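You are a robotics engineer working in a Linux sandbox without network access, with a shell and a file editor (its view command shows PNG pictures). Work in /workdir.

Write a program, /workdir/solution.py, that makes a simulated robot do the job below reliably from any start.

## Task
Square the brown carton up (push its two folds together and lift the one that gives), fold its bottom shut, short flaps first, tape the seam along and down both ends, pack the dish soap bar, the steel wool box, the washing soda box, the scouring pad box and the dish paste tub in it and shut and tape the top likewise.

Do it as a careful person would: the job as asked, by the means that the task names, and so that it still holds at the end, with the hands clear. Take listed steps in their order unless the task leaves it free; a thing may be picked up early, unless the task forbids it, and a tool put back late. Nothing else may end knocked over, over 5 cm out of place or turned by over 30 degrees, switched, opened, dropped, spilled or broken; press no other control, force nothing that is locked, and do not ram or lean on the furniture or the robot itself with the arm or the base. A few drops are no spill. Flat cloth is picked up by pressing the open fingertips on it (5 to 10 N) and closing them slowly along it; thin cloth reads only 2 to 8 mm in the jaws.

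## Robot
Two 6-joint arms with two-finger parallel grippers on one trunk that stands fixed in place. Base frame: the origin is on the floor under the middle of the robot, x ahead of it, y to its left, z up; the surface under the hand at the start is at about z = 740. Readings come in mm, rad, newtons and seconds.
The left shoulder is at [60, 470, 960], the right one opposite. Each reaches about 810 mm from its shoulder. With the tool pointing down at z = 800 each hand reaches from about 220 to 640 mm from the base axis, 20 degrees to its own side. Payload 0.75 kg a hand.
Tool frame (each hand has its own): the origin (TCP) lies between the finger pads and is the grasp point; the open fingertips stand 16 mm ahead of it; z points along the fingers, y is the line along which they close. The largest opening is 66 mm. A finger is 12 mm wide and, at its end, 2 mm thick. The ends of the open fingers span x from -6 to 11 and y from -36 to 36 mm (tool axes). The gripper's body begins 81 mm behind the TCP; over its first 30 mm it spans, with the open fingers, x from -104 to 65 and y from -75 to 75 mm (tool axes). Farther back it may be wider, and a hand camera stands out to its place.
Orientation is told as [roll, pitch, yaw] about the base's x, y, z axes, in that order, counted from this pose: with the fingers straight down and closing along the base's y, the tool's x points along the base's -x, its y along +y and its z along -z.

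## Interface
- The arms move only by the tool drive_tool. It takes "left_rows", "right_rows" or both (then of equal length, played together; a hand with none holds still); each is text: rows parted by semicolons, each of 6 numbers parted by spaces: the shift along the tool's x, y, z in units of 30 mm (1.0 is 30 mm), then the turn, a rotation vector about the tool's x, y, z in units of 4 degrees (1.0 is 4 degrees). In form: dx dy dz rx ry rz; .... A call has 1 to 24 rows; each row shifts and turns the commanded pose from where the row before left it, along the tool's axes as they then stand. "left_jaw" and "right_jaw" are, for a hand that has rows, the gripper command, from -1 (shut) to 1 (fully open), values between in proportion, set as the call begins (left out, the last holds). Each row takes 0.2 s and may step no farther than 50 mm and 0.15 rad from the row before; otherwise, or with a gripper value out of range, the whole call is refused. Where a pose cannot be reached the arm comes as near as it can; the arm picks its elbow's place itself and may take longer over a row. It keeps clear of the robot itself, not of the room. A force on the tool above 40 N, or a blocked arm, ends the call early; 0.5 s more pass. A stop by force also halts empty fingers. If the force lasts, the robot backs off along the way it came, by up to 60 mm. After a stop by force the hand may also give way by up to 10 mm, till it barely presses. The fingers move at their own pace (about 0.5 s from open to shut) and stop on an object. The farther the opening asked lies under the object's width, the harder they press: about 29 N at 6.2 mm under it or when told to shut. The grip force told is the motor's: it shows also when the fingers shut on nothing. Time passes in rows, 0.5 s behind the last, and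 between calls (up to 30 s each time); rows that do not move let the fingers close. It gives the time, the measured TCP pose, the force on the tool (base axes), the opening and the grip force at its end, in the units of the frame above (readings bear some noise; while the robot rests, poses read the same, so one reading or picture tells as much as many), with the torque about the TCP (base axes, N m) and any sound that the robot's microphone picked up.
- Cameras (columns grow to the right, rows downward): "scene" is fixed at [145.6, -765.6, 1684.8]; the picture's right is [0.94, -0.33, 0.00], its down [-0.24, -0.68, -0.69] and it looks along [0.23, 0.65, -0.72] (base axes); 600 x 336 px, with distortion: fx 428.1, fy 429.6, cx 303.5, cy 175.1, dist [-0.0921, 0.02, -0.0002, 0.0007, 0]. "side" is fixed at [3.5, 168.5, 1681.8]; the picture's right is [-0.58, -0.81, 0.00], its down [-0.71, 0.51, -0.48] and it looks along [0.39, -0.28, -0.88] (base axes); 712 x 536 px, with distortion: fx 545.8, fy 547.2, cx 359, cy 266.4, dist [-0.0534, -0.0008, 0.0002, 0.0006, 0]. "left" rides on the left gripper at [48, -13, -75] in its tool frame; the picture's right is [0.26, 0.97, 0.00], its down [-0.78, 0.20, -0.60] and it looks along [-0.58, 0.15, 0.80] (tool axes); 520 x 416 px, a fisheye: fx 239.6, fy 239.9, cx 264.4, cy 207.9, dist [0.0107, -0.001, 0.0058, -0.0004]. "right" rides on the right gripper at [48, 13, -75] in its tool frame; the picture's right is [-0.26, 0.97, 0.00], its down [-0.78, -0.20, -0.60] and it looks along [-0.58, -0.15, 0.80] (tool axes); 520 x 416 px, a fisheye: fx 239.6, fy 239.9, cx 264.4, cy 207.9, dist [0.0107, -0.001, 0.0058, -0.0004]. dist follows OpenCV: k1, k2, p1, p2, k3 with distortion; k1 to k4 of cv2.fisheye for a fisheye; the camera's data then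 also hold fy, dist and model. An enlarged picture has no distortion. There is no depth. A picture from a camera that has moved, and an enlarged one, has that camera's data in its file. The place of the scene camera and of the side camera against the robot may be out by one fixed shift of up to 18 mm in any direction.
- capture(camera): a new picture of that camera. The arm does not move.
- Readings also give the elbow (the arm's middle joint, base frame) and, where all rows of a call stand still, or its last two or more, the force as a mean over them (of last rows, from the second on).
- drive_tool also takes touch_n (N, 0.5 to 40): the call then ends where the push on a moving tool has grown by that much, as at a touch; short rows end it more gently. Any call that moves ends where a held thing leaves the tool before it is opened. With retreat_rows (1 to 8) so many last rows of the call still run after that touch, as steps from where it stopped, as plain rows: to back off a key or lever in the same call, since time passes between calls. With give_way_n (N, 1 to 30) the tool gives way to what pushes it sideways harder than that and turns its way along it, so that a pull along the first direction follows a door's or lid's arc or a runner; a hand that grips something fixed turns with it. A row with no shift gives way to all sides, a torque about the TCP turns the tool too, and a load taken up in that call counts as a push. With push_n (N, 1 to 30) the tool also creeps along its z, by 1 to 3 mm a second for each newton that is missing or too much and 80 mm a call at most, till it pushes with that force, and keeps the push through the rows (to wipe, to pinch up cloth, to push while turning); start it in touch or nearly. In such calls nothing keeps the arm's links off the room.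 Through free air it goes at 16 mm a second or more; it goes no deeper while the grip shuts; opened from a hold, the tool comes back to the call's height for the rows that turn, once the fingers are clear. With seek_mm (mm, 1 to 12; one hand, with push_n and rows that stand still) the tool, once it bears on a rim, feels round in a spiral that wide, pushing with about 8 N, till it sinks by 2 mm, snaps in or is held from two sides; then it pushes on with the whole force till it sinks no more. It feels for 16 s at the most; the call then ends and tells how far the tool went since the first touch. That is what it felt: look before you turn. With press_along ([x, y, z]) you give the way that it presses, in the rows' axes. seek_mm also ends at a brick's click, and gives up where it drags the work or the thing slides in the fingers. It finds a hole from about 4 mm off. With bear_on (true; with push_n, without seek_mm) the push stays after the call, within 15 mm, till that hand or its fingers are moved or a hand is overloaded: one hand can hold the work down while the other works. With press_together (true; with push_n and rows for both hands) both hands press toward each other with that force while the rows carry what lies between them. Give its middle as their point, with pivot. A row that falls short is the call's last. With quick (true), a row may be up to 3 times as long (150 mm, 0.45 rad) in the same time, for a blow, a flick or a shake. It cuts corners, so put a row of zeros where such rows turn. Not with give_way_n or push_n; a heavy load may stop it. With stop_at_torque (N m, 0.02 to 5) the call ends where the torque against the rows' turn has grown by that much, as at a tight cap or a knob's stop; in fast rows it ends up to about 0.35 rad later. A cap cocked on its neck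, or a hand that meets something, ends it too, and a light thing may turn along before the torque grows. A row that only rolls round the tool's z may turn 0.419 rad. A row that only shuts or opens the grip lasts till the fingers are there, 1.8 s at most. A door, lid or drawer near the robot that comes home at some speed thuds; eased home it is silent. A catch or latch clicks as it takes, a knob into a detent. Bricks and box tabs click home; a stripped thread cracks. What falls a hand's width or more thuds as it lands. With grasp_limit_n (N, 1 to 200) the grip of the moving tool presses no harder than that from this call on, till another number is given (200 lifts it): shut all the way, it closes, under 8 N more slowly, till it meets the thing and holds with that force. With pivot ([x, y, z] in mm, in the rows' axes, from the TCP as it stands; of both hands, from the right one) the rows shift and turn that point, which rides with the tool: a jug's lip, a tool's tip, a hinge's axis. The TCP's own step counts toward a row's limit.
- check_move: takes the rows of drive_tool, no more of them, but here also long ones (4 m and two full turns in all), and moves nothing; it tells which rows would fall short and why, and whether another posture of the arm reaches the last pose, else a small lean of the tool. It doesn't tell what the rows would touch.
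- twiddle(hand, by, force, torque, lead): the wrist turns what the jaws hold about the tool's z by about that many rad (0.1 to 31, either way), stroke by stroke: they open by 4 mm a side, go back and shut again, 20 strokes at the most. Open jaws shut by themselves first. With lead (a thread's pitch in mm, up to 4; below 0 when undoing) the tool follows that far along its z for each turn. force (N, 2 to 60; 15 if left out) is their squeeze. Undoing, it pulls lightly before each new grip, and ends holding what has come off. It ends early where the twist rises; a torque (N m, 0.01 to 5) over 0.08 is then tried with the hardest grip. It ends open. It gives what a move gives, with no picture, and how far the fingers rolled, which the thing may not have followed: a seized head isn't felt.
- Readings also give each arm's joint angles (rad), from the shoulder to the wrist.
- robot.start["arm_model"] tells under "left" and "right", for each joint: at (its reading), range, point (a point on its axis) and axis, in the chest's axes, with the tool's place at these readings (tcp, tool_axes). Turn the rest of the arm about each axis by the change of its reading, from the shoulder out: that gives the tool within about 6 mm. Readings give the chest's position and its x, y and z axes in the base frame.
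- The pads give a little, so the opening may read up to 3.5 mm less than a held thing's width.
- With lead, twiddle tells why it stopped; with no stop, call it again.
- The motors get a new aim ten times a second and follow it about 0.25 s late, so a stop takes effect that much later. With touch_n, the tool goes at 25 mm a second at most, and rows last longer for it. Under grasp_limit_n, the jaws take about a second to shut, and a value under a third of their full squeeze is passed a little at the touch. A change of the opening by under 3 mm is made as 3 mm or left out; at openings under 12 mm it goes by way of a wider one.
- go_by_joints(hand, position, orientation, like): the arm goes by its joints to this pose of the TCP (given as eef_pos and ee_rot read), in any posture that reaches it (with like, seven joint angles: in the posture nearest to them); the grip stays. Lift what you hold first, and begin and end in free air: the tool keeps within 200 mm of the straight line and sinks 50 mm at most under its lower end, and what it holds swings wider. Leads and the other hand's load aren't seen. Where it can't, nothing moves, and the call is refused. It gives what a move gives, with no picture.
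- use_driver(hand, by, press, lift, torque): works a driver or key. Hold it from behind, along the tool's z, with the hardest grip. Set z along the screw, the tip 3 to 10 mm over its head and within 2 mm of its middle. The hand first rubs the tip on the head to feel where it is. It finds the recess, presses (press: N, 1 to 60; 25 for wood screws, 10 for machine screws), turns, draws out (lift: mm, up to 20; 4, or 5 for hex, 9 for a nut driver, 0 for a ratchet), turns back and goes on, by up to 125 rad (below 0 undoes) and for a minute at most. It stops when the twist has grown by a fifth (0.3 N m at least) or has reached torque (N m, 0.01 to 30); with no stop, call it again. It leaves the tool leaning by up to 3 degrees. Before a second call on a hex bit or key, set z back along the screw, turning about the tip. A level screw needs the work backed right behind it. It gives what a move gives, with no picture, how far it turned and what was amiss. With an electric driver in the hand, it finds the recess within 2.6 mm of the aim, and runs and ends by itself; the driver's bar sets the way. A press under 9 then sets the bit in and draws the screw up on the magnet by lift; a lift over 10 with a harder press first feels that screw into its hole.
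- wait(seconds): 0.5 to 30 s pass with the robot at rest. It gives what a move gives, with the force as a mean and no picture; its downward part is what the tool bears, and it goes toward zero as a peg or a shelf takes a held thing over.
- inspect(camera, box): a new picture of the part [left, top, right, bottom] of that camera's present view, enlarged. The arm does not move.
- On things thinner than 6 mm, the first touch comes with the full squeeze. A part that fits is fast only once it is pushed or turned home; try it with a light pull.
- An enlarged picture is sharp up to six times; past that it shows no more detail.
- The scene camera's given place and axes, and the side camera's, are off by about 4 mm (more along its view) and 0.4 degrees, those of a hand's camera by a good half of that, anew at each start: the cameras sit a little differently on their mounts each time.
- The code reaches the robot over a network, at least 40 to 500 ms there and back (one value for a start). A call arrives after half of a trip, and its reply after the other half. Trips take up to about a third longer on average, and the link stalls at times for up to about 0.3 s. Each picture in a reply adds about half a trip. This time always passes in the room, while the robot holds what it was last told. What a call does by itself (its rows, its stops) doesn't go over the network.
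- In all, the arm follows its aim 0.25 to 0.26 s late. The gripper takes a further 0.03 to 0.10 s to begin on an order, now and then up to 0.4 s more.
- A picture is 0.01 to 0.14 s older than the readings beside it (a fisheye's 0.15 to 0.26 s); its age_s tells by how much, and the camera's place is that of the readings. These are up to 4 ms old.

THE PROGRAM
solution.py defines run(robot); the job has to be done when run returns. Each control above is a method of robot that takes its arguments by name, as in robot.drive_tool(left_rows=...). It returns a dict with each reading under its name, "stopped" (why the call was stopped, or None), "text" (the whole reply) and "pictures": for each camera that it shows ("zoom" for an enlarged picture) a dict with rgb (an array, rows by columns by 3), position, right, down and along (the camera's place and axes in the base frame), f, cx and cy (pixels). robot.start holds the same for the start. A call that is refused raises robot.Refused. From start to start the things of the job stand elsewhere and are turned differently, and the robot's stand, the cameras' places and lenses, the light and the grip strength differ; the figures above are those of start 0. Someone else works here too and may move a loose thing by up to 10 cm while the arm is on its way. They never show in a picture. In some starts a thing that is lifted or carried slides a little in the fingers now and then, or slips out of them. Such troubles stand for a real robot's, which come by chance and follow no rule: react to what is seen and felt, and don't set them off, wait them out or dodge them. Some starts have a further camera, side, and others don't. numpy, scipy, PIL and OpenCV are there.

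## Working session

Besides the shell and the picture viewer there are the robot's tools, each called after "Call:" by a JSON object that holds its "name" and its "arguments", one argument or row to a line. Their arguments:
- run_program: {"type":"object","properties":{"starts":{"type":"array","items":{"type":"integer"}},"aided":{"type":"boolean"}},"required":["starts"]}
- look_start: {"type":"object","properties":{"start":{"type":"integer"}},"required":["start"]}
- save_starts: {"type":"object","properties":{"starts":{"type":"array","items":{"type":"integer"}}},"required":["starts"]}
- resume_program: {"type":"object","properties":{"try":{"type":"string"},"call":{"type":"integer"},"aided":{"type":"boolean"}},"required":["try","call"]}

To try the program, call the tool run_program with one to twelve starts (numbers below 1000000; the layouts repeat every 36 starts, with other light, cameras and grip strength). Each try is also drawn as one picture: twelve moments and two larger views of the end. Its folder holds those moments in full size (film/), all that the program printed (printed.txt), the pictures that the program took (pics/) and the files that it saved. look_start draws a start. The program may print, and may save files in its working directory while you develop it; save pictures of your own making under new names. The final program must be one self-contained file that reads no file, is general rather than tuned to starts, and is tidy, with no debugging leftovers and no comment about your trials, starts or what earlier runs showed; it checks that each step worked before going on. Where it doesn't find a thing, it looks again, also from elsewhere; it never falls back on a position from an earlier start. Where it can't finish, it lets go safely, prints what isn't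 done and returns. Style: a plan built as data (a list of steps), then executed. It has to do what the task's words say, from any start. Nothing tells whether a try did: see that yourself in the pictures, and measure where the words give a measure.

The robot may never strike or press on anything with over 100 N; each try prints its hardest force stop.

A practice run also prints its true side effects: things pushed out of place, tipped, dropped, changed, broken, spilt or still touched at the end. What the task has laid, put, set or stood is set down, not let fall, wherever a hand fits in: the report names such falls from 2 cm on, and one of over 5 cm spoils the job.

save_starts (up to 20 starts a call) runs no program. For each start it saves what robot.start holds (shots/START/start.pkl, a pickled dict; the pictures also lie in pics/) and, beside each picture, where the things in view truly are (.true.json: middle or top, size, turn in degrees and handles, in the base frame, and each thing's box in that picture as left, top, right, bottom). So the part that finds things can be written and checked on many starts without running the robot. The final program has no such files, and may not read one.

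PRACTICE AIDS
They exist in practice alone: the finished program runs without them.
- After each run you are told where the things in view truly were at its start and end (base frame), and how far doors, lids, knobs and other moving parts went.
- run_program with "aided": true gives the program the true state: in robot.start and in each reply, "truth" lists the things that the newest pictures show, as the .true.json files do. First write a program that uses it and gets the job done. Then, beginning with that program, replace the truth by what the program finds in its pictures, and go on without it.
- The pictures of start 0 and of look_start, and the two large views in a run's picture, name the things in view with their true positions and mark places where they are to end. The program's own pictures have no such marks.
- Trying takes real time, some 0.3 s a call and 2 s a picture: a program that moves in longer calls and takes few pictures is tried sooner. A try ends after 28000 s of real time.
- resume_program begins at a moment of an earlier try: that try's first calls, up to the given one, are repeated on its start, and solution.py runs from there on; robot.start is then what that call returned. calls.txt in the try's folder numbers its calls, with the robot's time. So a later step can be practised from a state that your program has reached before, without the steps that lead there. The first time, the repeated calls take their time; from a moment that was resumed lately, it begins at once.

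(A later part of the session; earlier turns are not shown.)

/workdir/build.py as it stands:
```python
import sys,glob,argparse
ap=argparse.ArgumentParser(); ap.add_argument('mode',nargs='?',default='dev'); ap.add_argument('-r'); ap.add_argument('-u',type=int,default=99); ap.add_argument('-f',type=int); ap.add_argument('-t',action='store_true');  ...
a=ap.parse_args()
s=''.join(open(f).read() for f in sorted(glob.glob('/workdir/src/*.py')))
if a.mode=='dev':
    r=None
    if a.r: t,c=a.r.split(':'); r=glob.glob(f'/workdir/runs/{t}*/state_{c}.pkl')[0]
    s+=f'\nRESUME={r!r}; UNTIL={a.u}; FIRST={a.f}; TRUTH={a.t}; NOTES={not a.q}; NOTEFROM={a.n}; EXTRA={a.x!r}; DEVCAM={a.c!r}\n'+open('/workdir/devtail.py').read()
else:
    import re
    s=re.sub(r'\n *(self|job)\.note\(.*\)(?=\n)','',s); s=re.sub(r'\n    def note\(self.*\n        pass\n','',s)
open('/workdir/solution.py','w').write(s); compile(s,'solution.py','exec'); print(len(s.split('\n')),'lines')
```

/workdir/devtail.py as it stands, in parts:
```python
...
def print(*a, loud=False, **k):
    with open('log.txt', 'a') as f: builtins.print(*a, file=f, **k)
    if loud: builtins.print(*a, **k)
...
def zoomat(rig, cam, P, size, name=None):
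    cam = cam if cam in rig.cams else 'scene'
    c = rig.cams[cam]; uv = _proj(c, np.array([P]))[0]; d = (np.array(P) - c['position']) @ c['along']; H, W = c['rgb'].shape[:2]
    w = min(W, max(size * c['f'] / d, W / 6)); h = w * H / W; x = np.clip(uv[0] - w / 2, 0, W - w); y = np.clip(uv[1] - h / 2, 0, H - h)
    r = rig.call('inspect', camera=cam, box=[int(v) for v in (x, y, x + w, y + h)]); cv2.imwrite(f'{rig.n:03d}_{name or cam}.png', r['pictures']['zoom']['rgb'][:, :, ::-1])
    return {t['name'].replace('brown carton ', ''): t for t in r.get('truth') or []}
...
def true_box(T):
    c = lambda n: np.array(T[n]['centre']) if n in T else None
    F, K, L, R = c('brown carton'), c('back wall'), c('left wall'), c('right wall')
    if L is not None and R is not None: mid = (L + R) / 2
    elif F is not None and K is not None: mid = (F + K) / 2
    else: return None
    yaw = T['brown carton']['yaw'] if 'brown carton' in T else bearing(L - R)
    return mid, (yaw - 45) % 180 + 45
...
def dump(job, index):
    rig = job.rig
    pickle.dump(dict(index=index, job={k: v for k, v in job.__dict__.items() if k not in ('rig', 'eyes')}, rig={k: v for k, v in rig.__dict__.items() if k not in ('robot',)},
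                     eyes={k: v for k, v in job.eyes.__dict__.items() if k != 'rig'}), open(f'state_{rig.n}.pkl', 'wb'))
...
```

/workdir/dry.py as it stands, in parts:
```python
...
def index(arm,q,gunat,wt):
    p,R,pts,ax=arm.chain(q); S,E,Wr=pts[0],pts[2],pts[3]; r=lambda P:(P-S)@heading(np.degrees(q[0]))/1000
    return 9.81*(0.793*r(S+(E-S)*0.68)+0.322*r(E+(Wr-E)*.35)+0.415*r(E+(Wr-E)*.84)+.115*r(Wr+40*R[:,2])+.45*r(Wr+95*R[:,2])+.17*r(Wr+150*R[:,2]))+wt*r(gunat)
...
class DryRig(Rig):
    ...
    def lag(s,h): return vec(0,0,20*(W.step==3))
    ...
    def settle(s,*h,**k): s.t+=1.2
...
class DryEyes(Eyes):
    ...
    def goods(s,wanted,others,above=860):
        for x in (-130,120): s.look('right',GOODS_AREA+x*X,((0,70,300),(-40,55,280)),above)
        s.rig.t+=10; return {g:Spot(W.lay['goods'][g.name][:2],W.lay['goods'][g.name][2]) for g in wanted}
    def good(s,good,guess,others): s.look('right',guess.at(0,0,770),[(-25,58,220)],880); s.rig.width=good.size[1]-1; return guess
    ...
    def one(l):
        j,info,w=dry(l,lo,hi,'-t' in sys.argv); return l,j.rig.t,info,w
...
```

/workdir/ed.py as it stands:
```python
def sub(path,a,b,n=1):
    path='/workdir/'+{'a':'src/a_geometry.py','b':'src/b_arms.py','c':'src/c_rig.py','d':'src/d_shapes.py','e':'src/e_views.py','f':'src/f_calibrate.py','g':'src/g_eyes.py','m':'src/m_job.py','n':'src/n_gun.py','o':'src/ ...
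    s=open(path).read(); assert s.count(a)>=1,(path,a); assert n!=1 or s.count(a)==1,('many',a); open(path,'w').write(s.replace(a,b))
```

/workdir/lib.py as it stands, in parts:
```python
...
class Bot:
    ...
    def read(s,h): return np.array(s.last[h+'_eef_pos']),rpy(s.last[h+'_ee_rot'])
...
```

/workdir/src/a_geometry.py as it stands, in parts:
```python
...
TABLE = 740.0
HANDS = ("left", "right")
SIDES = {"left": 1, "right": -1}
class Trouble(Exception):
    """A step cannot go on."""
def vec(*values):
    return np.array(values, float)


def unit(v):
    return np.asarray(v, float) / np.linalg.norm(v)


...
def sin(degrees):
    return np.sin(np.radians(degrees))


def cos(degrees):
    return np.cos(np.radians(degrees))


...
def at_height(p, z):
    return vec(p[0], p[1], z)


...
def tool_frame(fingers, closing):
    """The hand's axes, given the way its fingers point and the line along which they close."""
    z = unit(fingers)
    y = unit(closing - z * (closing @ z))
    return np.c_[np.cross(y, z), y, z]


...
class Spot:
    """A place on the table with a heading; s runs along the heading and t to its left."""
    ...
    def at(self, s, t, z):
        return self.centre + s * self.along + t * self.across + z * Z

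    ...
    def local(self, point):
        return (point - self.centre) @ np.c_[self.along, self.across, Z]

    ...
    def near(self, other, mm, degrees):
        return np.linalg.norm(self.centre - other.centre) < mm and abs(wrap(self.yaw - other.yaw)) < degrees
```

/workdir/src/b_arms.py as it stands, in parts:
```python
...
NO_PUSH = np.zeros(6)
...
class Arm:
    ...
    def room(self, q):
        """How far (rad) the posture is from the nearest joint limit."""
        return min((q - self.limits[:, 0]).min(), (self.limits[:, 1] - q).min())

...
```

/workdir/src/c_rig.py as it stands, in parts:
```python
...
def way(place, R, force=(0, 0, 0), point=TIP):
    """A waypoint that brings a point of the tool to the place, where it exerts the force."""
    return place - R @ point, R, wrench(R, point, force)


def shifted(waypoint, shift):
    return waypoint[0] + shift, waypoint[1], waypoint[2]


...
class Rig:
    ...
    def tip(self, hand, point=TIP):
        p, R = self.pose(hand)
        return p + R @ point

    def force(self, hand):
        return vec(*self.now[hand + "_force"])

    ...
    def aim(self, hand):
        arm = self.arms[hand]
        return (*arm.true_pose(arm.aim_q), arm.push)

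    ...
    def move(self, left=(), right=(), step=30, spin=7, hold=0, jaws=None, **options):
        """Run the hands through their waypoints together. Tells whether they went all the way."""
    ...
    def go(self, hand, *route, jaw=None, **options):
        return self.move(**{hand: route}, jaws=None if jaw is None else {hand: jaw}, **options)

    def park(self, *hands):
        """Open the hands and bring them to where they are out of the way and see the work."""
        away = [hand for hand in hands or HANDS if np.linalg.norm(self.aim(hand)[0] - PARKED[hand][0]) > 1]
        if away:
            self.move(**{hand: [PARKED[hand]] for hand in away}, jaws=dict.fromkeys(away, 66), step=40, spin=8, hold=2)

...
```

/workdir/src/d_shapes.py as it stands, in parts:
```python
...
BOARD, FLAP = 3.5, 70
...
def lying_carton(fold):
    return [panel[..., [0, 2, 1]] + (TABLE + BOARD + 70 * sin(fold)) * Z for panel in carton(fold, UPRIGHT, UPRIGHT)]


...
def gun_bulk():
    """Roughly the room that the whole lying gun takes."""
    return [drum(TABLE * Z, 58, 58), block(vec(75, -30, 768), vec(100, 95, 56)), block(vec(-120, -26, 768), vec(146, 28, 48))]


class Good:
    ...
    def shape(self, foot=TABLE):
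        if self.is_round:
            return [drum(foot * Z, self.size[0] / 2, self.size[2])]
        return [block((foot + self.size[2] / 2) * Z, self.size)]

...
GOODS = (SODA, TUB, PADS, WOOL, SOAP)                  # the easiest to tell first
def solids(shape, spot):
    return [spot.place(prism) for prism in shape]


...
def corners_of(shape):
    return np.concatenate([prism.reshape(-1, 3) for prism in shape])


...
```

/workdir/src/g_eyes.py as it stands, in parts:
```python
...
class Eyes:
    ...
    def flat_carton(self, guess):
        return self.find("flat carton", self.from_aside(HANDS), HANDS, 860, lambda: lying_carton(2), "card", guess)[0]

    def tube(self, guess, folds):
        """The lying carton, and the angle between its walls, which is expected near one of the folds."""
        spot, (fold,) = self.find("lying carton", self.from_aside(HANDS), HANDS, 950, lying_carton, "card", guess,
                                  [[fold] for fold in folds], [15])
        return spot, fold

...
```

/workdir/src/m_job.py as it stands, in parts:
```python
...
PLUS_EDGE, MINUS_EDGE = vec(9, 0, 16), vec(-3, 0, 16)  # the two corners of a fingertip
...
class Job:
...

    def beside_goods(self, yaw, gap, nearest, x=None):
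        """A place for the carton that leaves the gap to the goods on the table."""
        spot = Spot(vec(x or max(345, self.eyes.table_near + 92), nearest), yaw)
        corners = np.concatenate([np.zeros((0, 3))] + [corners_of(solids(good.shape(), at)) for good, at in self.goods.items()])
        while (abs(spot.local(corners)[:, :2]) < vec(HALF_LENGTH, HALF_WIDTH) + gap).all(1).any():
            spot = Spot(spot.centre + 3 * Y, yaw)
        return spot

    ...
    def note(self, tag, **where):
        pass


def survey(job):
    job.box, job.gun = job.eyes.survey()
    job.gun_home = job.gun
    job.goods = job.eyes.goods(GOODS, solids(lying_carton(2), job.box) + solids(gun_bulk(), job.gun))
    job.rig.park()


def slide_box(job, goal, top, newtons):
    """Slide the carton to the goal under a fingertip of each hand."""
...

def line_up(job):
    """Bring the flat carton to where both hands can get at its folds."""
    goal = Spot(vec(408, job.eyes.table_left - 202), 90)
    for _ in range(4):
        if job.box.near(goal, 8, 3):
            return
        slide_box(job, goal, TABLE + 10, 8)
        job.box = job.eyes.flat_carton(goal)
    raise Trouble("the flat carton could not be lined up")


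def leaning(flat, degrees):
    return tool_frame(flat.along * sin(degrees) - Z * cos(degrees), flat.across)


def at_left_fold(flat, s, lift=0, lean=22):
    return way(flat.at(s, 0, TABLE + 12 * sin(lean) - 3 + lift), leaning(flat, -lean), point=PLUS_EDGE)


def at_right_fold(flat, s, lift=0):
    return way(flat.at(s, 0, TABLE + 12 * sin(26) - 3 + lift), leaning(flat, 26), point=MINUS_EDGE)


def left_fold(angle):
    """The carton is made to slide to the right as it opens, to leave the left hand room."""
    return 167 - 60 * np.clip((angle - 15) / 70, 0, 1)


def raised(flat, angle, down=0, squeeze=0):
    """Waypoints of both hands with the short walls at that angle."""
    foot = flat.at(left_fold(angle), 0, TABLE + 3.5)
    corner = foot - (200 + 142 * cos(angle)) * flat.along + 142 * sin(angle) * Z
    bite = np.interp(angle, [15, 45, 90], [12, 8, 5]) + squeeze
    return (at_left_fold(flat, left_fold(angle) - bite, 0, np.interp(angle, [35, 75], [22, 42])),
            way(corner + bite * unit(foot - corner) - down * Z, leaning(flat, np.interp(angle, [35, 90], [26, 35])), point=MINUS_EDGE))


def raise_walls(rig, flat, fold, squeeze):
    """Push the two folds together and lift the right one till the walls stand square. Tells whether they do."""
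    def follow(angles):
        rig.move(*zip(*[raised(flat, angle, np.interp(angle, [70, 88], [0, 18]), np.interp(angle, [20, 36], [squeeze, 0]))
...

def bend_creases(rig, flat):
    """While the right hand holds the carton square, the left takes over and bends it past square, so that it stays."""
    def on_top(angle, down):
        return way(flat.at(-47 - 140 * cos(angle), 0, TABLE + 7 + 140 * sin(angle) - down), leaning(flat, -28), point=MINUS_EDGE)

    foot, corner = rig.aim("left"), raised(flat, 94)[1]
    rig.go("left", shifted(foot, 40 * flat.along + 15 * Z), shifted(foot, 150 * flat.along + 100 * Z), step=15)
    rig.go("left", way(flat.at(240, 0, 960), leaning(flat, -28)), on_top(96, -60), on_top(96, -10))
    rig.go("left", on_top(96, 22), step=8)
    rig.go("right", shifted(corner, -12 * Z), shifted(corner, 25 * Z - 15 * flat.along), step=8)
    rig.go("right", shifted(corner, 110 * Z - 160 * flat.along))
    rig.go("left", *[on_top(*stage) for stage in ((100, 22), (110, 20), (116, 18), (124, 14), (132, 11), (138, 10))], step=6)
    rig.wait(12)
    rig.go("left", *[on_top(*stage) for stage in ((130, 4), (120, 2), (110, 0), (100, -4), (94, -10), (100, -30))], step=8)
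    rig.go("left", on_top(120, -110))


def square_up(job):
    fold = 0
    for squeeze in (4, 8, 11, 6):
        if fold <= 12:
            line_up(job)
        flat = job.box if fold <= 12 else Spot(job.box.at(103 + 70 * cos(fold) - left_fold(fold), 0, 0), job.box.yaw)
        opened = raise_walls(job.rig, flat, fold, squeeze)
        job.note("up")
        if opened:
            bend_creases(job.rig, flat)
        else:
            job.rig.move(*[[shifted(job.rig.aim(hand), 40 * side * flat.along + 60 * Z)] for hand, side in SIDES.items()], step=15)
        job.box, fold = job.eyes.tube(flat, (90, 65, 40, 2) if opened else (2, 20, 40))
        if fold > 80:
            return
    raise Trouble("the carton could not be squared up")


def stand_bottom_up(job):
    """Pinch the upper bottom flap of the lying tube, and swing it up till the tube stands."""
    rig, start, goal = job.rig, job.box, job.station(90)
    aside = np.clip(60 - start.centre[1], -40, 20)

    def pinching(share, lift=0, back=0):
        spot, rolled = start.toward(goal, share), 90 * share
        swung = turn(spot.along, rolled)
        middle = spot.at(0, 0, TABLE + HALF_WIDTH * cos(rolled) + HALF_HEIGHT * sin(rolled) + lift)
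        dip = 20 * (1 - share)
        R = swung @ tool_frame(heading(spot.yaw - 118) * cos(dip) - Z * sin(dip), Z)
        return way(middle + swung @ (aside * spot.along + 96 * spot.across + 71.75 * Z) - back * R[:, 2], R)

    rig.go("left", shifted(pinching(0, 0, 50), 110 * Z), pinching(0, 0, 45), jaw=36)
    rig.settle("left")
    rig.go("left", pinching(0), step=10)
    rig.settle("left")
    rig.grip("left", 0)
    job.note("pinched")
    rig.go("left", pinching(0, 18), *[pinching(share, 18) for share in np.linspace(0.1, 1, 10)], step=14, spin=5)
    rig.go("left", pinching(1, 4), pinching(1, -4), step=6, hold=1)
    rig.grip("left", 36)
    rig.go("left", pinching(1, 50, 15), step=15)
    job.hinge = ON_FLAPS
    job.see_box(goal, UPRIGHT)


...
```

```bash
cd /workdir
python3 - <<'E'
import re
s=open('src/m_job.py').read()
a=s.index('def line_up(job):'); b=s.index('def bend_creases')
new='''def line_up(job):
    """Bring the flat carton to where both hands can get at its folds, first nudging goods aside that crowd the right one."""
    goal = Spot(vec(408, job.eyes.table_left - 202), 90)
    corners = goal.local(job.goods_corners())
    if ((corners[:, 0] > -204) & (abs(corners[:, 1]) < 50)).any():
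        aside = Spot(goal.at(-42, 0, 0), 90)
        slide_box(job, aside, TABLE + 10, 8)
        job.box = job.eyes.flat_carton(aside)
        find_goods(job, lying_carton(2))
    for _ in range(4):
        if job.box.near(goal, 8, 3):
            return
        slide_box(job, goal, TABLE + 10, 8)
        job.box = job.eyes.flat_carton(goal)
    raise Trouble("the flat carton could not be lined up")


def leaning(flat, degrees):
    return tool_frame(flat.along * sin(degrees) - Z * cos(degrees), flat.across)


def left_fold(angle):
    """The carton is made to slide to the right as it opens, to leave the left hand room."""
    return 171 - 64 * np.clip((angle - 15) / 70, 0, 1)


def at_folds(flat, angle, leans, newtons=0, gap=0, down=0):
    """Waypoints of both hands, a corner of the fingertips at either fold, with the short walls at that angle."""
    foot = flat.at(left_fold(angle), 0, TABLE + BOARD)
    corner = foot - (200 + 142 * cos(angle)) * flat.along + 142 * sin(angle) * Z
    bite, inward = np.interp(angle, [12, 45, 90], [1, 8, 5]) - gap, unit(foot - corner)
    left, right = np.interp(angle, [35, 75], [leans[0], 42]), np.interp(angle, [35, 90], [leans[1], 35])
    return (way(at_height(foot - bite * flat.along, TABLE + 12 * sin(left) - 2), leaning(flat, -left),
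                -newtons * flat.along - 3 * Z, PLUS_EDGE),
            way(corner + bite * inward - down * Z, leaning(flat, right), newtons * inward, MINUS_EDGE))


def raise_walls(job, flat, fold, leans, newtons):
    """Push the two folds together and lift the right one till the walls stand square. Tells whether they do."""
    rig, first = job.rig, fold if fold > 10 else -1

    def follow(angles, step):
        return rig.move(*zip(*[at_folds(flat, angle, leans, np.interp(angle, [15, 45], [newtons, 2]), 0, np.interp(angle, [70, 88], [0, 18]))
                               for angle in angles]), step=step)

    def span():
        return np.linalg.norm(rig.tip("left", PLUS_EDGE) - rig.tip("right", MINUS_EDGE))

    def diagonal(angle):
        return np.hypot(200 + 140 * cos(angle), 140 * sin(angle))

    outside, proof = at_folds(flat, first, leans, gap=10 if first < 0 else 20), max(30, fold + 15)
    rig.move(*[[shifted(waypoint, 160 * Z), shifted(waypoint, 45 * Z)] for waypoint in outside], jaws={"left": 50, "right": 50})
    rig.settle(*HANDS)
    rig.move(*zip(outside), step=10, hold=1)
    gripped = rig.move(*zip(at_folds(flat, first, leans)), step=4) and follow([first] * 2, 4)
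    expected = span() - diagonal(first) + diagonal(proof)
    job.note("squeezed")
    if gripped and follow([*np.arange(first, 14, 0.6), *np.linspace(max(14, first), proof, 7)], 8) and -9 < span() - expected < 6:
        job.note("proof")
        return (follow(np.linspace(proof, 88, 10), 8) and rig.go("right", at_folds(flat, 90, leans, 0, 0, 30)[1], step=8)
                and rig.lag("right")[2] > 15)
    job.note("no proof")
    rig.move(*zip(at_folds(flat, max(8, first), leans, gap=-4), at_folds(flat, max(8, first), leans, gap=14)), step=8)
    return False


'''
s=s[:a]+new+s[b:]
s=s.replace('foot, corner = rig.aim("left"), raised(flat, 94)[1]','foot, corner = (*rig.aim("left")[:2], NO_PUSH), at_folds(flat, 94, (42, 35))[1]')
a=s.index('def square_up(job):'); b=s.index('def stand_bottom_up')
s=s[:a]+'''def square_up(job):
    rig, fold = job.rig, 0
    for leans, newtons in (((20, 30), 20), ((24, 34), 24), ((17, 27), 22), ((20, 32), 27), ((22, 28), 17)):
        if fold <= 10:
            line_up(job)
        flat = job.box if fold <= 10 else Spot(job.box.at(101 + 70 * cos(fold) - left_fold(fold), 0, 0), job.box.yaw)
        opened = raise_walls(job, flat, fold, leans, newtons)
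        job.note("up")
        if opened:
            bend_creases(rig, flat)
        else:
            rig.move(*[[way(rig.tip(hand) + 25 * side * flat.along + 70 * Z, rig.aim(hand)[1])] for hand, side in SIDES.items()], step=12)
        job.box, fold = job.eyes.tube(flat, (90, 65, 40, 2) if opened else (2, 20, 40))
        if fold > 80:
            return
    raise Trouble("the carton could not be squared up")


'''+s[b:]
s=s.replace('''        corners = np.concatenate([np.zeros((0, 3))] + [corners_of(solids(good.shape(), at)) for good, at in self.goods.items()])
        while (abs(spot.local(corners)[:, :2])''','''        while (abs(spot.local(self.goods_corners())[:, :2])''')
s=s.replace('''    def beside_goods(self''','''    def goods_corners(self):
        return np.concatenate([np.zeros((0, 3))] + [corners_of(solids(good.shape(), at)) for good, at in self.goods.items()])

    def beside_goods(self''')
s=s.replace('''def survey(job):
    job.box, job.gun = job.eyes.survey()
    job.gun_home = job.gun
    job.goods = job.eyes.goods(GOODS, solids(lying_carton(2), job.box) + solids(gun_bulk(), job.gun))
    job.rig.park()
''','''def find_goods(job, carton_shape):
    job.goods.update(job.eyes.goods(GOODS, solids(carton_shape, job.box) + solids(gun_bulk(), job.gun)))
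    job.rig.park()


def survey(job):
    job.box, job.gun = job.eyes.survey()
    job.gun_home = job.gun
    find_goods(job, lying_carton(2))
''')
open('src/m_job.py','w').write(s)
E
cat > x_sq.py <<'E'
job.step=0; survey(job); job.step=1; line_up(job); job.step=3
dump(job,2)
def tb():
    T=zoomat(rig,DEVCAM,job.box.at(-100,0,760),330,'t'); return T
T=tb(); b0=true_box(T); f0=job.box; flat=f0
first=True
for leans,F in (((20,30),20),((20,30),14),((20,30),26),((16,30),20),((25,30),20),((20,25),20),((20,35),20),((25,35),17),((16,25),24)):
    out=at_folds(flat,-1,leans,gap=10)
    if first: rig.move(*[[shifted(w,160*Z),shifted(w,45*Z)] for w in out],jaws={'left':50,'right':50}); rig.settle(*HANDS); first=False
    rig.move(*zip(out),step=10,hold=1)
    zl,zr=rig.tip('left',MINUS_EDGE)[2],rig.tip('right',PLUS_EDGE)[2]
    ok=rig.move(*zip(at_folds(flat,-1,leans)),step=4) and rig.move(*zip(*[at_folds(flat,-1,leans,F)]*2),step=4)
    sp=lambda:np.linalg.norm(rig.tip("left", PLUS_EDGE) - rig.tip("right", MINUS_EDGE))
    s0=sp(); Fl,Fr=rig.force('left'),rig.force('right'); z1=rig.tip('left',MINUS_EDGE)[2],rig.tip('right',PLUS_EDGE)[2]
    ok=ok and rig.move(*zip(*[at_folds(flat,a,leans,F) for a in np.arange(-1,10.6,.6)]),step=8)
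    T=zoomat(rig,DEVCAM,job.box.at(0,0,760),420,'o'); w=T.get('left wall') or T.get('right wall') or {}
    print(leans,F,f"z0 {zl:.1f} {zr:.1f} z1 {z1[0]:.1f} {z1[1]:.1f} s0 {s0:.1f} F {Fl[1]:.0f} {Fr[1]:.0f} ok={ok} | ang {w.get('now')} tilt {T.get('brown carton',{}).get('tilt')} ds {sp()-s0:.1f} ze {rig.tip('right',MINUS_EDGE)[2]:.0f} F {rig.force('left')[1]:.0f} {rig.force('right').round()} dy {rig.lag('left')[1]:.0f} {rig.lag('right')[1]:.0f}")
    rig.move(*zip(at_folds(flat,4,leans,8),at_folds(flat,4,leans,0,4),[shifted(w,8*Z) for w in at_folds(flat,4,leans,0,12)]),step=6)
    T=tb(); b=true_box(T)
    if b: flat=Spot(f0.centre+b[0]-b0[0],f0.yaw+b[1]-b0[1])
    if not flat.near(f0,14,4):
        job.box=flat; rig.move(*[[shifted(rig.aim(h),90*Z)] for h in HANDS]); slide_box(job,f0,TABLE+10,8); T=tb(); b=true_box(T); first=True
        flat=Spot(f0.centre+b[0]-b0[0],f0.yaw+b[1]-b0[1]); print('  relined',flat.centre-f0.centre)
rig.move(*[[shifted(rig.aim(h),90*Z)] for h in HANDS]); job.box,fold=job.eyes.tube(flat,(2,20)); print('fold',fold)
try: square_up(job)
except Trouble as e: print('TROUBLE',e,loud=True)
dump(job,4)
E
python3 build.py -x /workdir/x_sq.py; python3 dry.py 20 32 33 0:3 -i
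```

```text
1822 lines
20 t=179
32 t=292 2:drag_gu 2:drag
33 t=292 2:drag_gu 2:drag
2 l far n=1 32:-0 n19,n21
3 b hands n=3 33:-13 20:-13 32:-13 m149,m150,m151
3 r cam-goods n=1 20:-1 m117,m129,m130
```

Call:
{"name": "run_program", "arguments": {
  "starts": [0,33,1,5,20,32,22,9,10,15,24,4],
  "aided": true
}}

```text
start 0: the program ran to its end; ended at 395 s after 185 calls; force stops 1, the hardest at 44 N; side effects: none; picture: runs/070_start0/film.png
truly, at the start (base frame, mm): brown carton middle [344.0, 105.0, 742.0], turned -65.0 degrees; dish soap bar middle [293.0, -170.0, 755.0], turned -79.0 degrees; brown carton inside top [303.0, 86.0, 813.0], turned -65.0 degrees; steel wool box middle [377.0, -204.0, 760.0], turned -86.0 degrees; washing soda box middle [455.0, -193.0, 758.0], turned 77.0 degrees; scouring pad box middle [543.0, -201.0, 759.0], turned -87.0 degrees; dish paste tub middle [634.0, -155.0, 759.0], turned 177.0 degrees; brown carton left wall middle [331.0, 132.0, 748.0], turned to 2.0 degrees (shut 90.0, open 0.0); brown carton left top flap middle [406.0, 166.0, 748.0], turned to 0.0 degrees (shut 90.0, open 0.0); brown carton left bottom flap middle [256.0, 98.0, 748.0], turned to 0.0 degrees (shut 90.0, open 0.0); brown carton front top flap middle [422.0, 141.0, 742.0], turned to 0.0 degrees (shut 90.0, open 0.0); brown carton front bottom flap middle [265.0, 69.0, 742.0], turned to 0.0 degrees (shut 90.0, open 0.0); purple t-shirt middle [487.0, -605.0, 762.0], its own corners (two of the hem, then the upper outer ends) [[454.0, -625.0, 746.0], [435.0, -614.0, 742.0], [507.0, -658.0, 743.0], [416.0, -557.0, 741.0]], the middle of its top edge [530.0, -588.0, 744.0], 25% lying open; brown carton back wall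 middle [402.0, -22.0, 751.0], turned to 178.0 degrees (shut 90.0, open 0.0); brown carton back top flap middle [480.0, 13.0, 751.0], turned to 0.0 degrees (shut 90.0, open 0.0); brown carton back bottom flap middle [323.0, -58.0, 751.0], turned to 0.0 degrees (shut 90.0, open 0.0)
truly, at the end (base frame, mm): brown carton middle [408.0, 82.0, 742.0], turned -93.0 degrees; dish soap bar middle [293.0, -170.0, 755.0], turned -79.0 degrees; brown carton inside top [364.0, 85.0, 813.0], turned -93.0 degrees; steel wool box middle [377.0, -195.0, 760.0], turned -88.0 degrees; washing soda box middle [455.0, -193.0, 758.0], turned 77.0 degrees; scouring pad box middle [543.0, -201.0, 759.0], turned -87.0 degrees; dish paste tub middle [634.0, -155.0, 759.0], turned 177.0 degrees; brown carton back bottom flap middle [323.0, 93.0, 885.0], turned to 0.3 degrees (shut 90.0, open 0.0); brown carton back wall middle [409.0, 87.0, 885.0], turned to 87.9 degrees (shut 90.0, open 0.0); brown carton left bottom flap middle [332.0, 191.0, 814.0], turned to -0.0 degrees (shut 90.0, open 0.0); brown carton left wall middle [415.0, 186.0, 814.0], turned to 92.1 degrees (shut 90.0, open 0.0); brown carton back top flap middle [495.0, 82.0, 885.0], turned to 0.3 degrees (shut 90.0, open 0.0); brown carton left top flap middle [497.0, 181.0, 814.0], turned to 0.1 degrees (shut 90.0, open 0.0); brown carton right bottom flap middle [320.0, -12.0, 814.0], turned to 0.1 degrees (shut 90.0, open 0.0); brown carton right wall middle [402.0, -17.0, 814.0], turned to 92.1 degrees (shut 90.0, open 0.0); folded blue t-shirt middle [411.0, -374.0, 770.0], turned -89.0 degrees
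truly, parts that move: brown carton left wall turns from 90 (shut) to 0 (open) degrees: 2 at the start, 2 to 135 on the way, 92.1 at the end; brown carton left top flap turns from 90 (shut) to 0 (open) degrees: 0 at the start, 0 to 0.1 on the way, 0.1 at the end; brown carton left bottom flap turns from 90 (shut) to 0 (open) degrees: 0 at the start, -0.1 to 0 on the way, -0 at the end; brown carton front top flap turns from 90 (shut) to 0 (open) degrees: 0 at the start, 0 to 0.2 on the way, 0.2 at the end; brown carton front bottom flap turns from 90 (shut) to 0 (open) degrees: 0 at the start, 0 to 0.4 on the way, 0.3 at the end; brown carton back wall turns from 90 (shut) to 0 (open) degrees: 178 at the start, 45 to 178 on the way, 87.9 at the end; brown carton back top flap turns from 90 (shut) to 0 (open) degrees: 0 at the start, 0 to 0.3 on the way, 0.3 at the end; brown carton back bottom flap turns from 90 (shut) to 0 (open) degrees: 0 at the start, 0 to 0.3 on the way, 0.3 at the end

start 33: the program ran to its end; ended at 443 s after 201 calls; force stops 1, the hardest at 40 N; side effects: none; picture: runs/070_start33/film.png
truly, at the start (base frame, mm): brown carton middle [421.0, 199.0, 742.0], turned -97.0 degrees; dish soap bar middle [324.0, -163.0, 755.0], turned -15.0 degrees; brown carton inside top [377.0, 204.0, 813.0], turned -97.0 degrees; steel wool box middle [427.0, -92.0, 760.0], turned -101.0 degrees; washing soda box middle [639.0, -277.0, 758.0], turned -90.0 degrees; scouring pad box middle [518.0, -123.0, 759.0], turned 8.0 degrees; dish paste tub middle [634.0, -165.0, 759.0], turned -170.0 degrees; brown carton left bottom flap middle [343.0, 239.0, 748.0], turned to 0.0 degrees (shut 90.0, open 0.0); brown carton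 front bottom flap middle [336.0, 209.0, 742.0], turned to 0.0 degrees (shut 90.0, open 0.0); brown carton left wall middle [425.0, 229.0, 748.0], turned to 2.0 degrees (shut 90.0, open 0.0); brown carton back bottom flap middle [319.0, 70.0, 751.0], turned to 0.0 degrees (shut 90.0, open 0.0); brown carton left top flap middle [507.0, 219.0, 748.0], turned to 0.0 degrees (shut 90.0, open 0.0); brown carton back wall middle [405.0, 60.0, 751.0], turned to 178.0 degrees (shut 90.0, open 0.0); brown carton front top flap middle [507.0, 189.0, 742.0], turned to 0.0 degrees (shut 90.0, open 0.0); brown carton right wall middle [401.0, 30.0, 744.0], turned to 2.0 degrees (shut 90.0, open 0.0); purple t-shirt middle [537.0, -555.0, 762.0], its own corners (two of the hem, then the upper outer ends) [[504.0, -575.0, 746.0], [485.0, -564.0, 742.0], [557.0, -608.0, 743.0], [466.0, -507.0, 741.0]], the middle of its top edge [580.0, -538.0, 744.0], 25% lying open
truly, at the end (base frame, mm): brown carton middle [408.0, 134.0, 742.0], turned -90.0 degrees; dish soap bar middle [324.0, -163.0, 755.0], turned -15.0 degrees; brown carton inside top [363.0, 134.0, 813.0], turned -90.0 degrees; steel wool box middle [437.0, -128.0, 760.0], turned -92.0 degrees; washing soda box middle [639.0, -277.0, 758.0], turned -90.0 degrees; scouring pad box middle [518.0, -123.0, 759.0], turned 8.0 degrees; dish paste tub middle [634.0, -165.0, 759.0], turned -170.0 degrees; brown carton back bottom flap middle [321.0, 140.0, 885.0], turned to 0.0 degrees (shut 90.0, open 0.0); brown carton back wall middle [408.0, 140.0, 885.0], turned to 87.8 degrees (shut 90.0, open 0.0); brown carton left bottom flap middle [325.0, 239.0, 814.0], turned to -0.0 degrees (shut 90.0, open 0.0); brown carton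 left wall middle [407.0, 239.0, 814.0], turned to 92.2 degrees (shut 90.0, open 0.0); brown carton back top flap middle [494.0, 140.0, 885.0], turned to 0.0 degrees (shut 90.0, open 0.0); brown carton left top flap middle [490.0, 239.0, 814.0], turned to 0.0 degrees (shut 90.0, open 0.0); folded blue t-shirt middle [461.0, -324.0, 770.0], turned -89.0 degrees; brown carton right bottom flap middle [326.0, 35.0, 814.0], turned to 0.2 degrees (shut 90.0, open 0.0); brown carton right wall middle [408.0, 35.0, 814.0], turned to 92.2 degrees (shut 90.0, open 0.0)
truly, parts that move: brown carton left bottom flap turns from 90 (shut) to 0 (open) degrees: 0 at the start, 0 to 0 on the way, -0 at the end; brown carton front bottom flap turns from 90 (shut) to 0 (open) degrees: 0 at the start, 0 to 0.4 on the way, 0.3 at the end; brown carton left wall turns from 90 (shut) to 0 (open) degrees: 2 at the start, 2 to 135 on the way, 92.2 at the end; brown carton back bottom flap turns from 90 (shut) to 0 (open) degrees: 0 at the start, 0 to 0 on the way, 0 at the end; brown carton left top flap turns from 90 (shut) to 0 (open) degrees: 0 at the start, 0 to 0 on the way, 0 at the end; brown carton back wall turns from 90 (shut) to 0 (open) degrees: 178 at the start, 45 to 178 on the way, 87.8 at the end; brown carton front top flap turns from 90 (shut) to 0 (open) degrees: 0 at the start, 0 to 0.1 on the way, 0.1 at the end; brown carton right wall turns from 90 (shut) to 0 (open) degrees: 2 at the start, 2 to 135 on the way, 92.2 at the end

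start 1: the program crashed; ended at 133 s after 66 calls; force stops 0; side effects: none; picture: runs/070_start1/film.png
truly, at the start (base frame, mm): dish soap bar middle [341.0, -135.0, 755.0], turned -166.0 degrees; brown carton inside top [363.0, 147.0, 813.0], turned -61.0 degrees; steel wool box middle [439.0, -156.0, 760.0], turned -87.0 degrees; washing soda box middle [533.0, -126.0, 758.0], turned -156.0 degrees; scouring pad box middle [630.0, -206.0, 759.0], turned -91.0 degrees; dish paste tub middle [729.0, -230.0, 759.0], turned 85.0 degrees; brown carton left bottom flap middle [315.0, 156.0, 748.0], turned to 0.0 degrees (shut 90.0, open 0.0); brown carton front bottom flap middle [327.0, 127.0, 742.0], turned to 0.0 degrees (shut 90.0, open 0.0); brown carton left wall middle [388.0, 195.0, 748.0], turned to 2.0 degrees (shut 90.0, open 0.0); brown carton back bottom flap middle [394.0, 5.0, 751.0], turned to 0.0 degrees (shut 90.0, open 0.0); brown carton left top flap middle [460.0, 235.0, 748.0], turned to 0.0 degrees (shut 90.0, open 0.0); brown carton back wall middle [470.0, 47.0, 751.0], turned to 178.0 degrees (shut 90.0, open 0.0); brown carton front top flap middle [478.0, 211.0, 742.0], turned to 0.0 degrees (shut 90.0, open 0.0); brown carton right bottom flap middle [412.0, -20.0, 744.0], turned to -0.0 degrees (shut 90.0, open 0.0); brown carton right wall middle [484.0, 20.0, 744.0], turned to 2.0 degrees (shut 90.0, open 0.0); brown carton back top flap middle [545.0, 88.0, 751.0], turned to 0.0 degrees (shut 90.0, open 0.0)
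truly, at the end (base frame, mm): brown carton middle [417.0, 196.0, 742.0], turned -88.0 degrees; dish soap bar middle [341.0, -135.0, 755.0], turned -166.0 degrees; brown carton inside top [372.0, 194.0, 813.0], turned -88.0 degrees; steel wool box middle [439.0, -156.0, 760.0], turned -87.0 degrees; washing soda box middle [533.0, -126.0, 758.0], turned -156.0 degrees; scouring pad box middle [630.0, -206.0, 759.0], turned -91.0 degrees; dish paste tub middle [729.0, -230.0, 759.0], turned 85.0 degrees; brown carton left wall middle [415.0, 226.0, 748.0], turned to 2.0 degrees (shut 90.0, open 0.0); brown carton right wall middle [423.0, 26.0, 744.0], turned to 2.0 degrees (shut 90.0, open 0.0); brown carton left bottom flap middle [333.0, 223.0, 748.0], turned to 0.0 degrees (shut 90.0, open 0.0); brown carton right bottom flap middle [340.0, 23.0, 744.0], turned to 0.1 degrees (shut 90.0, open 0.0); brown carton left top flap middle [498.0, 229.0, 748.0], turned to 0.0 degrees (shut 90.0, open 0.0); brown carton back wall middle [422.0, 56.0, 751.0], turned to 178.0 degrees (shut 90.0, open 0.0); brown carton right top flap middle [505.0, 29.0, 744.0], turned to 0.0 degrees (shut 90.0, open 0.0); brown carton back bottom flap middle [335.0, 53.0, 751.0], turned to 0.0 degrees (shut 90.0, open 0.0); brown carton front bottom flap middle [330.0, 193.0, 742.0], turned to 0.1 degrees (shut 90.0, open 0.0)
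truly, parts that move: brown carton left bottom flap turns from 90 (shut) to 0 (open) degrees: 0 at the start, 0 to 0 on the way, 0 at the end; brown carton front bottom flap turns from 90 (shut) to 0 (open) degrees: 0 at the start, 0 to 0.1 on the way, 0.1 at the end; brown carton left wall turns from 90 (shut) to 0 (open) degrees: 2 at the start, 2 to 2 on the way, 2 at the end; brown carton back bottom flap turns from 90 (shut) to 0 (open) degrees: 0 at the start, 0 to 0 on the way, 0 at the end; brown carton left top flap turns from 90 (shut) to 0 (open) degrees: 0 at the start, 0 to 0 on the way, 0 at the end; brown carton back wall turns from 90 (shut) to 0 (open) degrees: 178 at the start, 178 to 178 on the way, 178 at the end; brown carton front top flap turns from 90 (shut) to 0 (open) degrees: 0 at the start, 0 to 0.1 on the way, 0.1 at the end; brown carton right bottom flap turns from 90 (shut) to 0 (open) degrees: -0 at the start, -0 to 0.1 on the way, 0.1 at the end
Traceback (most recent call last):
  File "solution.py", line 1810, in run
    if EXTRA: return exec(open(EXTRA).read(), dict(globals(), job=job, rig=job.rig))
                     ~~~~^^^^^^^^^^^^^^^^^^^^^^^^^^^^^^^^^^^^^^^^^^^^^^^^^^^^^^^^^^^
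  File "<string>", line 20, in <module>
TypeError: 'NoneType' object is not subscriptable

start 5: the program ran to its end; ended at 397 s after 189 calls; force stops 0; side effects: none; picture: runs/070_start5/film.png
truly, at the start (base frame, mm): brown carton middle [447.0, 58.0, 742.0], turned -92.0 degrees; dish soap bar middle [378.0, -247.0, 755.0], turned -82.0 degrees; brown carton inside top [402.0, 59.0, 813.0], turned -92.0 degrees; steel wool box middle [464.0, -244.0, 760.0], turned -96.0 degrees; washing soda box middle [544.0, -248.0, 758.0], turned -97.0 degrees; scouring pad box middle [633.0, -245.0, 759.0], turned -101.0 degrees; dish paste tub middle [723.0, -293.0, 759.0], turned -69.0 degrees; brown carton left bottom flap middle [365.0, 90.0, 748.0], turned to 0.0 degrees (shut 90.0, open 0.0); brown carton front bottom flap middle [360.0, 60.0, 742.0], turned to 0.0 degrees (shut 90.0, open 0.0); brown carton left wall middle [447.0, 88.0, 748.0], turned to 2.0 degrees (shut 90.0, open 0.0); brown carton back bottom flap middle [356.0, -79.0, 751.0], turned to 0.0 degrees (shut 90.0, open 0.0); brown carton left top flap middle [530.0, 86.0, 748.0], turned to 0.0 degrees (shut 90.0, open 0.0); brown carton back wall middle [442.0, -82.0, 751.0], turned to 178.0 degrees (shut 90.0, open 0.0); brown carton front top flap middle [533.0, 55.0, 742.0], turned to 0.0 degrees (shut 90.0, open 0.0); brown carton right bottom flap middle [359.0, -110.0, 744.0], turned to -0.0 degrees (shut 90.0, open 0.0); brown carton right wall middle [441.0, -112.0, 744.0], turned to 2.0 degrees (shut 90.0, open 0.0)
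truly, at the end (base frame, mm): brown carton middle [416.0, 26.0, 742.0], turned -91.0 degrees; dish soap bar middle [378.0, -247.0, 755.0], turned -82.0 degrees; brown carton inside top [371.0, 26.0, 813.0], turned -91.0 degrees; steel wool box middle [467.0, -242.0, 760.0], turned -95.0 degrees; washing soda box middle [544.0, -248.0, 758.0], turned -97.0 degrees; scouring pad box middle [633.0, -245.0, 759.0], turned -101.0 degrees; dish paste tub middle [723.0, -293.0, 759.0], turned -69.0 degrees; brown carton right bottom flap middle [332.0, -72.0, 814.0], turned to 0.2 degrees (shut 90.0, open 0.0); brown carton back bottom flap middle [329.0, 32.0, 885.0], turned to 0.2 degrees (shut 90.0, open 0.0); brown carton left bottom flap middle [335.0, 131.0, 814.0], turned to 0.0 degrees (shut 90.0, open 0.0); brown carton right wall middle [414.0, -73.0, 814.0], turned to 92.1 degrees (shut 90.0, open 0.0); brown carton back wall middle [416.0, 31.0, 885.0], turned to 87.9 degrees (shut 90.0, open 0.0); brown carton left wall middle [417.0, 130.0, 814.0], turned to 92.1 degrees (shut 90.0, open 0.0); brown carton right top flap middle [497.0, -75.0, 814.0], turned to 0.1 degrees (shut 90.0, open 0.0); brown carton back top flap middle [502.0, 30.0, 885.0], turned to 0.2 degrees (shut 90.0, open 0.0); brown carton left top flap middle [500.0, 129.0, 814.0], turned to 0.1 degrees (shut 90.0, open 0.0)
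truly, parts that move: brown carton left bottom flap turns from 90 (shut) to 0 (open) degrees: 0 at the start, 0 to 0 on the way, 0 at the end; brown carton front bottom flap turns from 90 (shut) to 0 (open) degrees: 0 at the start, 0 to 0.4 on the way, 0.4 at the end; brown carton left wall turns from 90 (shut) to 0 (open) degrees: 2 at the start, 2 to 135 on the way, 92.1 at the end; brown carton back bottom flap turns from 90 (shut) to 0 (open) degrees: 0 at the start, 0 to 0.2 on the way, 0.2 at the end; brown carton left top flap turns from 90 (shut) to 0 (open) degrees: 0 at the start, 0 to 0.1 on the way, 0.1 at the end; brown carton back wall turns from 90 (shut) to 0 (open) degrees: 178 at the start, 45 to 178 on the way, 87.9 at the end; brown carton front top flap turns from 90 (shut) to 0 (open) degrees: 0 at the start, 0 to 0.2 on the way, 0.2 at the end; brown carton right bottom flap turns from 90 (shut) to 0 (open) degrees: -0 at the start, -0 to 0.2 on the way, 0.2 at the end

start 20: the program ran to its end; ended at 333 s after 172 calls; force stops 0; side effects: none; picture: runs/070_start20/film.png
truly, at the start (base frame, mm): brown carton middle [441.0, 70.0, 742.0], turned -90.0 degrees; dish soap bar middle [344.0, -255.0, 755.0], turned -88.0 degrees; brown carton inside top [396.0, 70.0, 813.0], turned -90.0 degrees; steel wool box middle [425.0, -255.0, 760.0], turned -92.0 degrees; washing soda box middle [506.0, -255.0, 758.0], turned -89.0 degrees; scouring pad box middle [587.0, -255.0, 759.0], turned -91.0 degrees; dish paste tub middle [650.0, -343.0, 759.0], turned -104.0 degrees; brown carton left wall middle [441.0, 100.0, 748.0], turned to 2.0 degrees (shut 90.0, open 0.0); brown carton left bottom flap middle [359.0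, 100.0, 748.0], turned to 0.0 degrees (shut 90.0, open 0.0); folded blue t-shirt middle [461.0, -424.0, 770.0], turned -89.0 degrees; brown carton front bottom flap middle [355.0, 70.0, 742.0], turned to 0.0 degrees (shut 90.0, open 0.0); folded cream t-shirt middle [467.0, -419.0, 750.0], turned -91.0 degrees; brown carton left top flap middle [523.0, 100.0, 748.0], turned to 0.0 degrees (shut 90.0, open 0.0); brown carton front top flap middle [527.0, 70.0, 742.0], turned to 0.0 degrees (shut 90.0, open 0.0); brown carton back wall middle [441.0, -70.0, 751.0], turned to 178.0 degrees (shut 90.0, open 0.0); brown carton back bottom flap middle [355.0, -70.0, 751.0], turned to 0.0 degrees (shut 90.0, open 0.0)
truly, at the end (base frame, mm): brown carton middle [411.0, 31.0, 742.0], turned -88.0 degrees; dish soap bar middle [344.0, -255.0, 755.0], turned -88.0 degrees; brown carton inside top [366.0, 29.0, 813.0], turned -88.0 degrees; steel wool box middle [425.0, -254.0, 760.0], turned -93.0 degrees; washing soda box middle [506.0, -255.0, 758.0], turned -89.0 degrees; scouring pad box middle [587.0, -255.0, 759.0], turned -91.0 degrees; dish paste tub middle [650.0, -343.0, 759.0], turned -104.0 degrees; brown carton right bottom flap middle [332.0, -71.0, 814.0], turned to 0.1 degrees (shut 90.0, open 0.0); brown carton left bottom flap middle [325.0, 132.0, 814.0], turned to 0.0 degrees (shut 90.0, open 0.0); brown carton back bottom flap middle [325.0, 33.0, 885.0], turned to 0.1 degrees (shut 90.0, open 0.0); brown carton left wall middle [407.0, 135.0, 814.0], turned to 92.1 degrees (shut 90.0, open 0.0); brown carton right wall middle [415.0, -69.0, 814.0], turned to 92.1 degrees (shut 90.0, open 0.0); brown carton back wall middle [411.0, 36.0, 885.0], turned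 to 87.9 degrees (shut 90.0, open 0.0); brown carton left top flap middle [490.0, 138.0, 814.0], turned to 0.0 degrees (shut 90.0, open 0.0); brown carton right top flap middle [497.0, -66.0, 814.0], turned to 0.1 degrees (shut 90.0, open 0.0); brown carton back top flap middle [497.0, 39.0, 885.0], turned to 0.1 degrees (shut 90.0, open 0.0)
truly, parts that move: brown carton left wall turns from 90 (shut) to 0 (open) degrees: 2 at the start, 2 to 135 on the way, 92.1 at the end; brown carton left bottom flap turns from 90 (shut) to 0 (open) degrees: 0 at the start, 0 to 0 on the way, 0 at the end; brown carton front bottom flap turns from 90 (shut) to 0 (open) degrees: 0 at the start, 0 to 0.2 on the way, 0.2 at the end; brown carton left top flap turns from 90 (shut) to 0 (open) degrees: 0 at the start, 0 to 0 on the way, 0 at the end; brown carton front top flap turns from 90 (shut) to 0 (open) degrees: 0 at the start, 0 to 0.2 on the way, 0.2 at the end; brown carton back wall turns from 90 (shut) to 0 (open) degrees: 178 at the start, 45 to 178 on the way, 87.9 at the end; brown carton back bottom flap turns from 90 (shut) to 0 (open) degrees: 0 at the start, 0 to 0.1 on the way, 0.1 at the end; brown carton right bottom flap turns from 90 (shut) to 0 (open) degrees: -0 at the start, -0 to 0.1 on the way, 0.1 at the end

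start 32: the program ran to its end; ended at 406 s after 201 calls; force stops 0; side effects: none; picture: runs/070_start32/film.png
truly, at the start (base frame, mm): brown carton middle [456.0, 107.0, 742.0], turned -92.0 degrees; dish soap bar middle [329.0, -247.0, 755.0], turned -96.0 degrees; brown carton inside top [411.0, 108.0, 813.0], turned -92.0 degrees; steel wool box middle [413.0, -175.0, 760.0], turned -85.0 degrees; washing soda box middle [503.0, -219.0, 758.0], turned -88.0 degrees; scouring pad box middle [710.0, -228.0, 759.0], turned 3.0 degrees; dish paste tub middle [613.0, -216.0, 759.0], turned -34.0 degrees; brown carton left bottom flap middle [374.0, 139.0, 748.0], turned to 0.0 degrees (shut 90.0, open 0.0); brown carton front bottom flap middle [370.0, 109.0, 742.0], turned to 0.0 degrees (shut 90.0, open 0.0); brown carton right bottom flap middle [369.0, -61.0, 744.0], turned to -0.0 degrees (shut 90.0, open 0.0); brown carton back bottom flap middle [366.0, -31.0, 751.0], turned to 0.0 degrees (shut 90.0, open 0.0); brown carton right wall middle [451.0, -63.0, 744.0], turned to 2.0 degrees (shut 90.0, open 0.0); brown carton left wall middle [457.0, 137.0, 748.0], turned to 2.0 degrees (shut 90.0, open 0.0); brown carton back wall middle [452.0, -33.0, 751.0], turned to 178.0 degrees (shut 90.0, open 0.0); folded blue t-shirt middle [461.0, -424.0, 770.0], turned -89.0 degrees; brown carton right top flap middle [534.0, -65.0, 744.0], turned to -0.0 degrees (shut 90.0, open 0.0)
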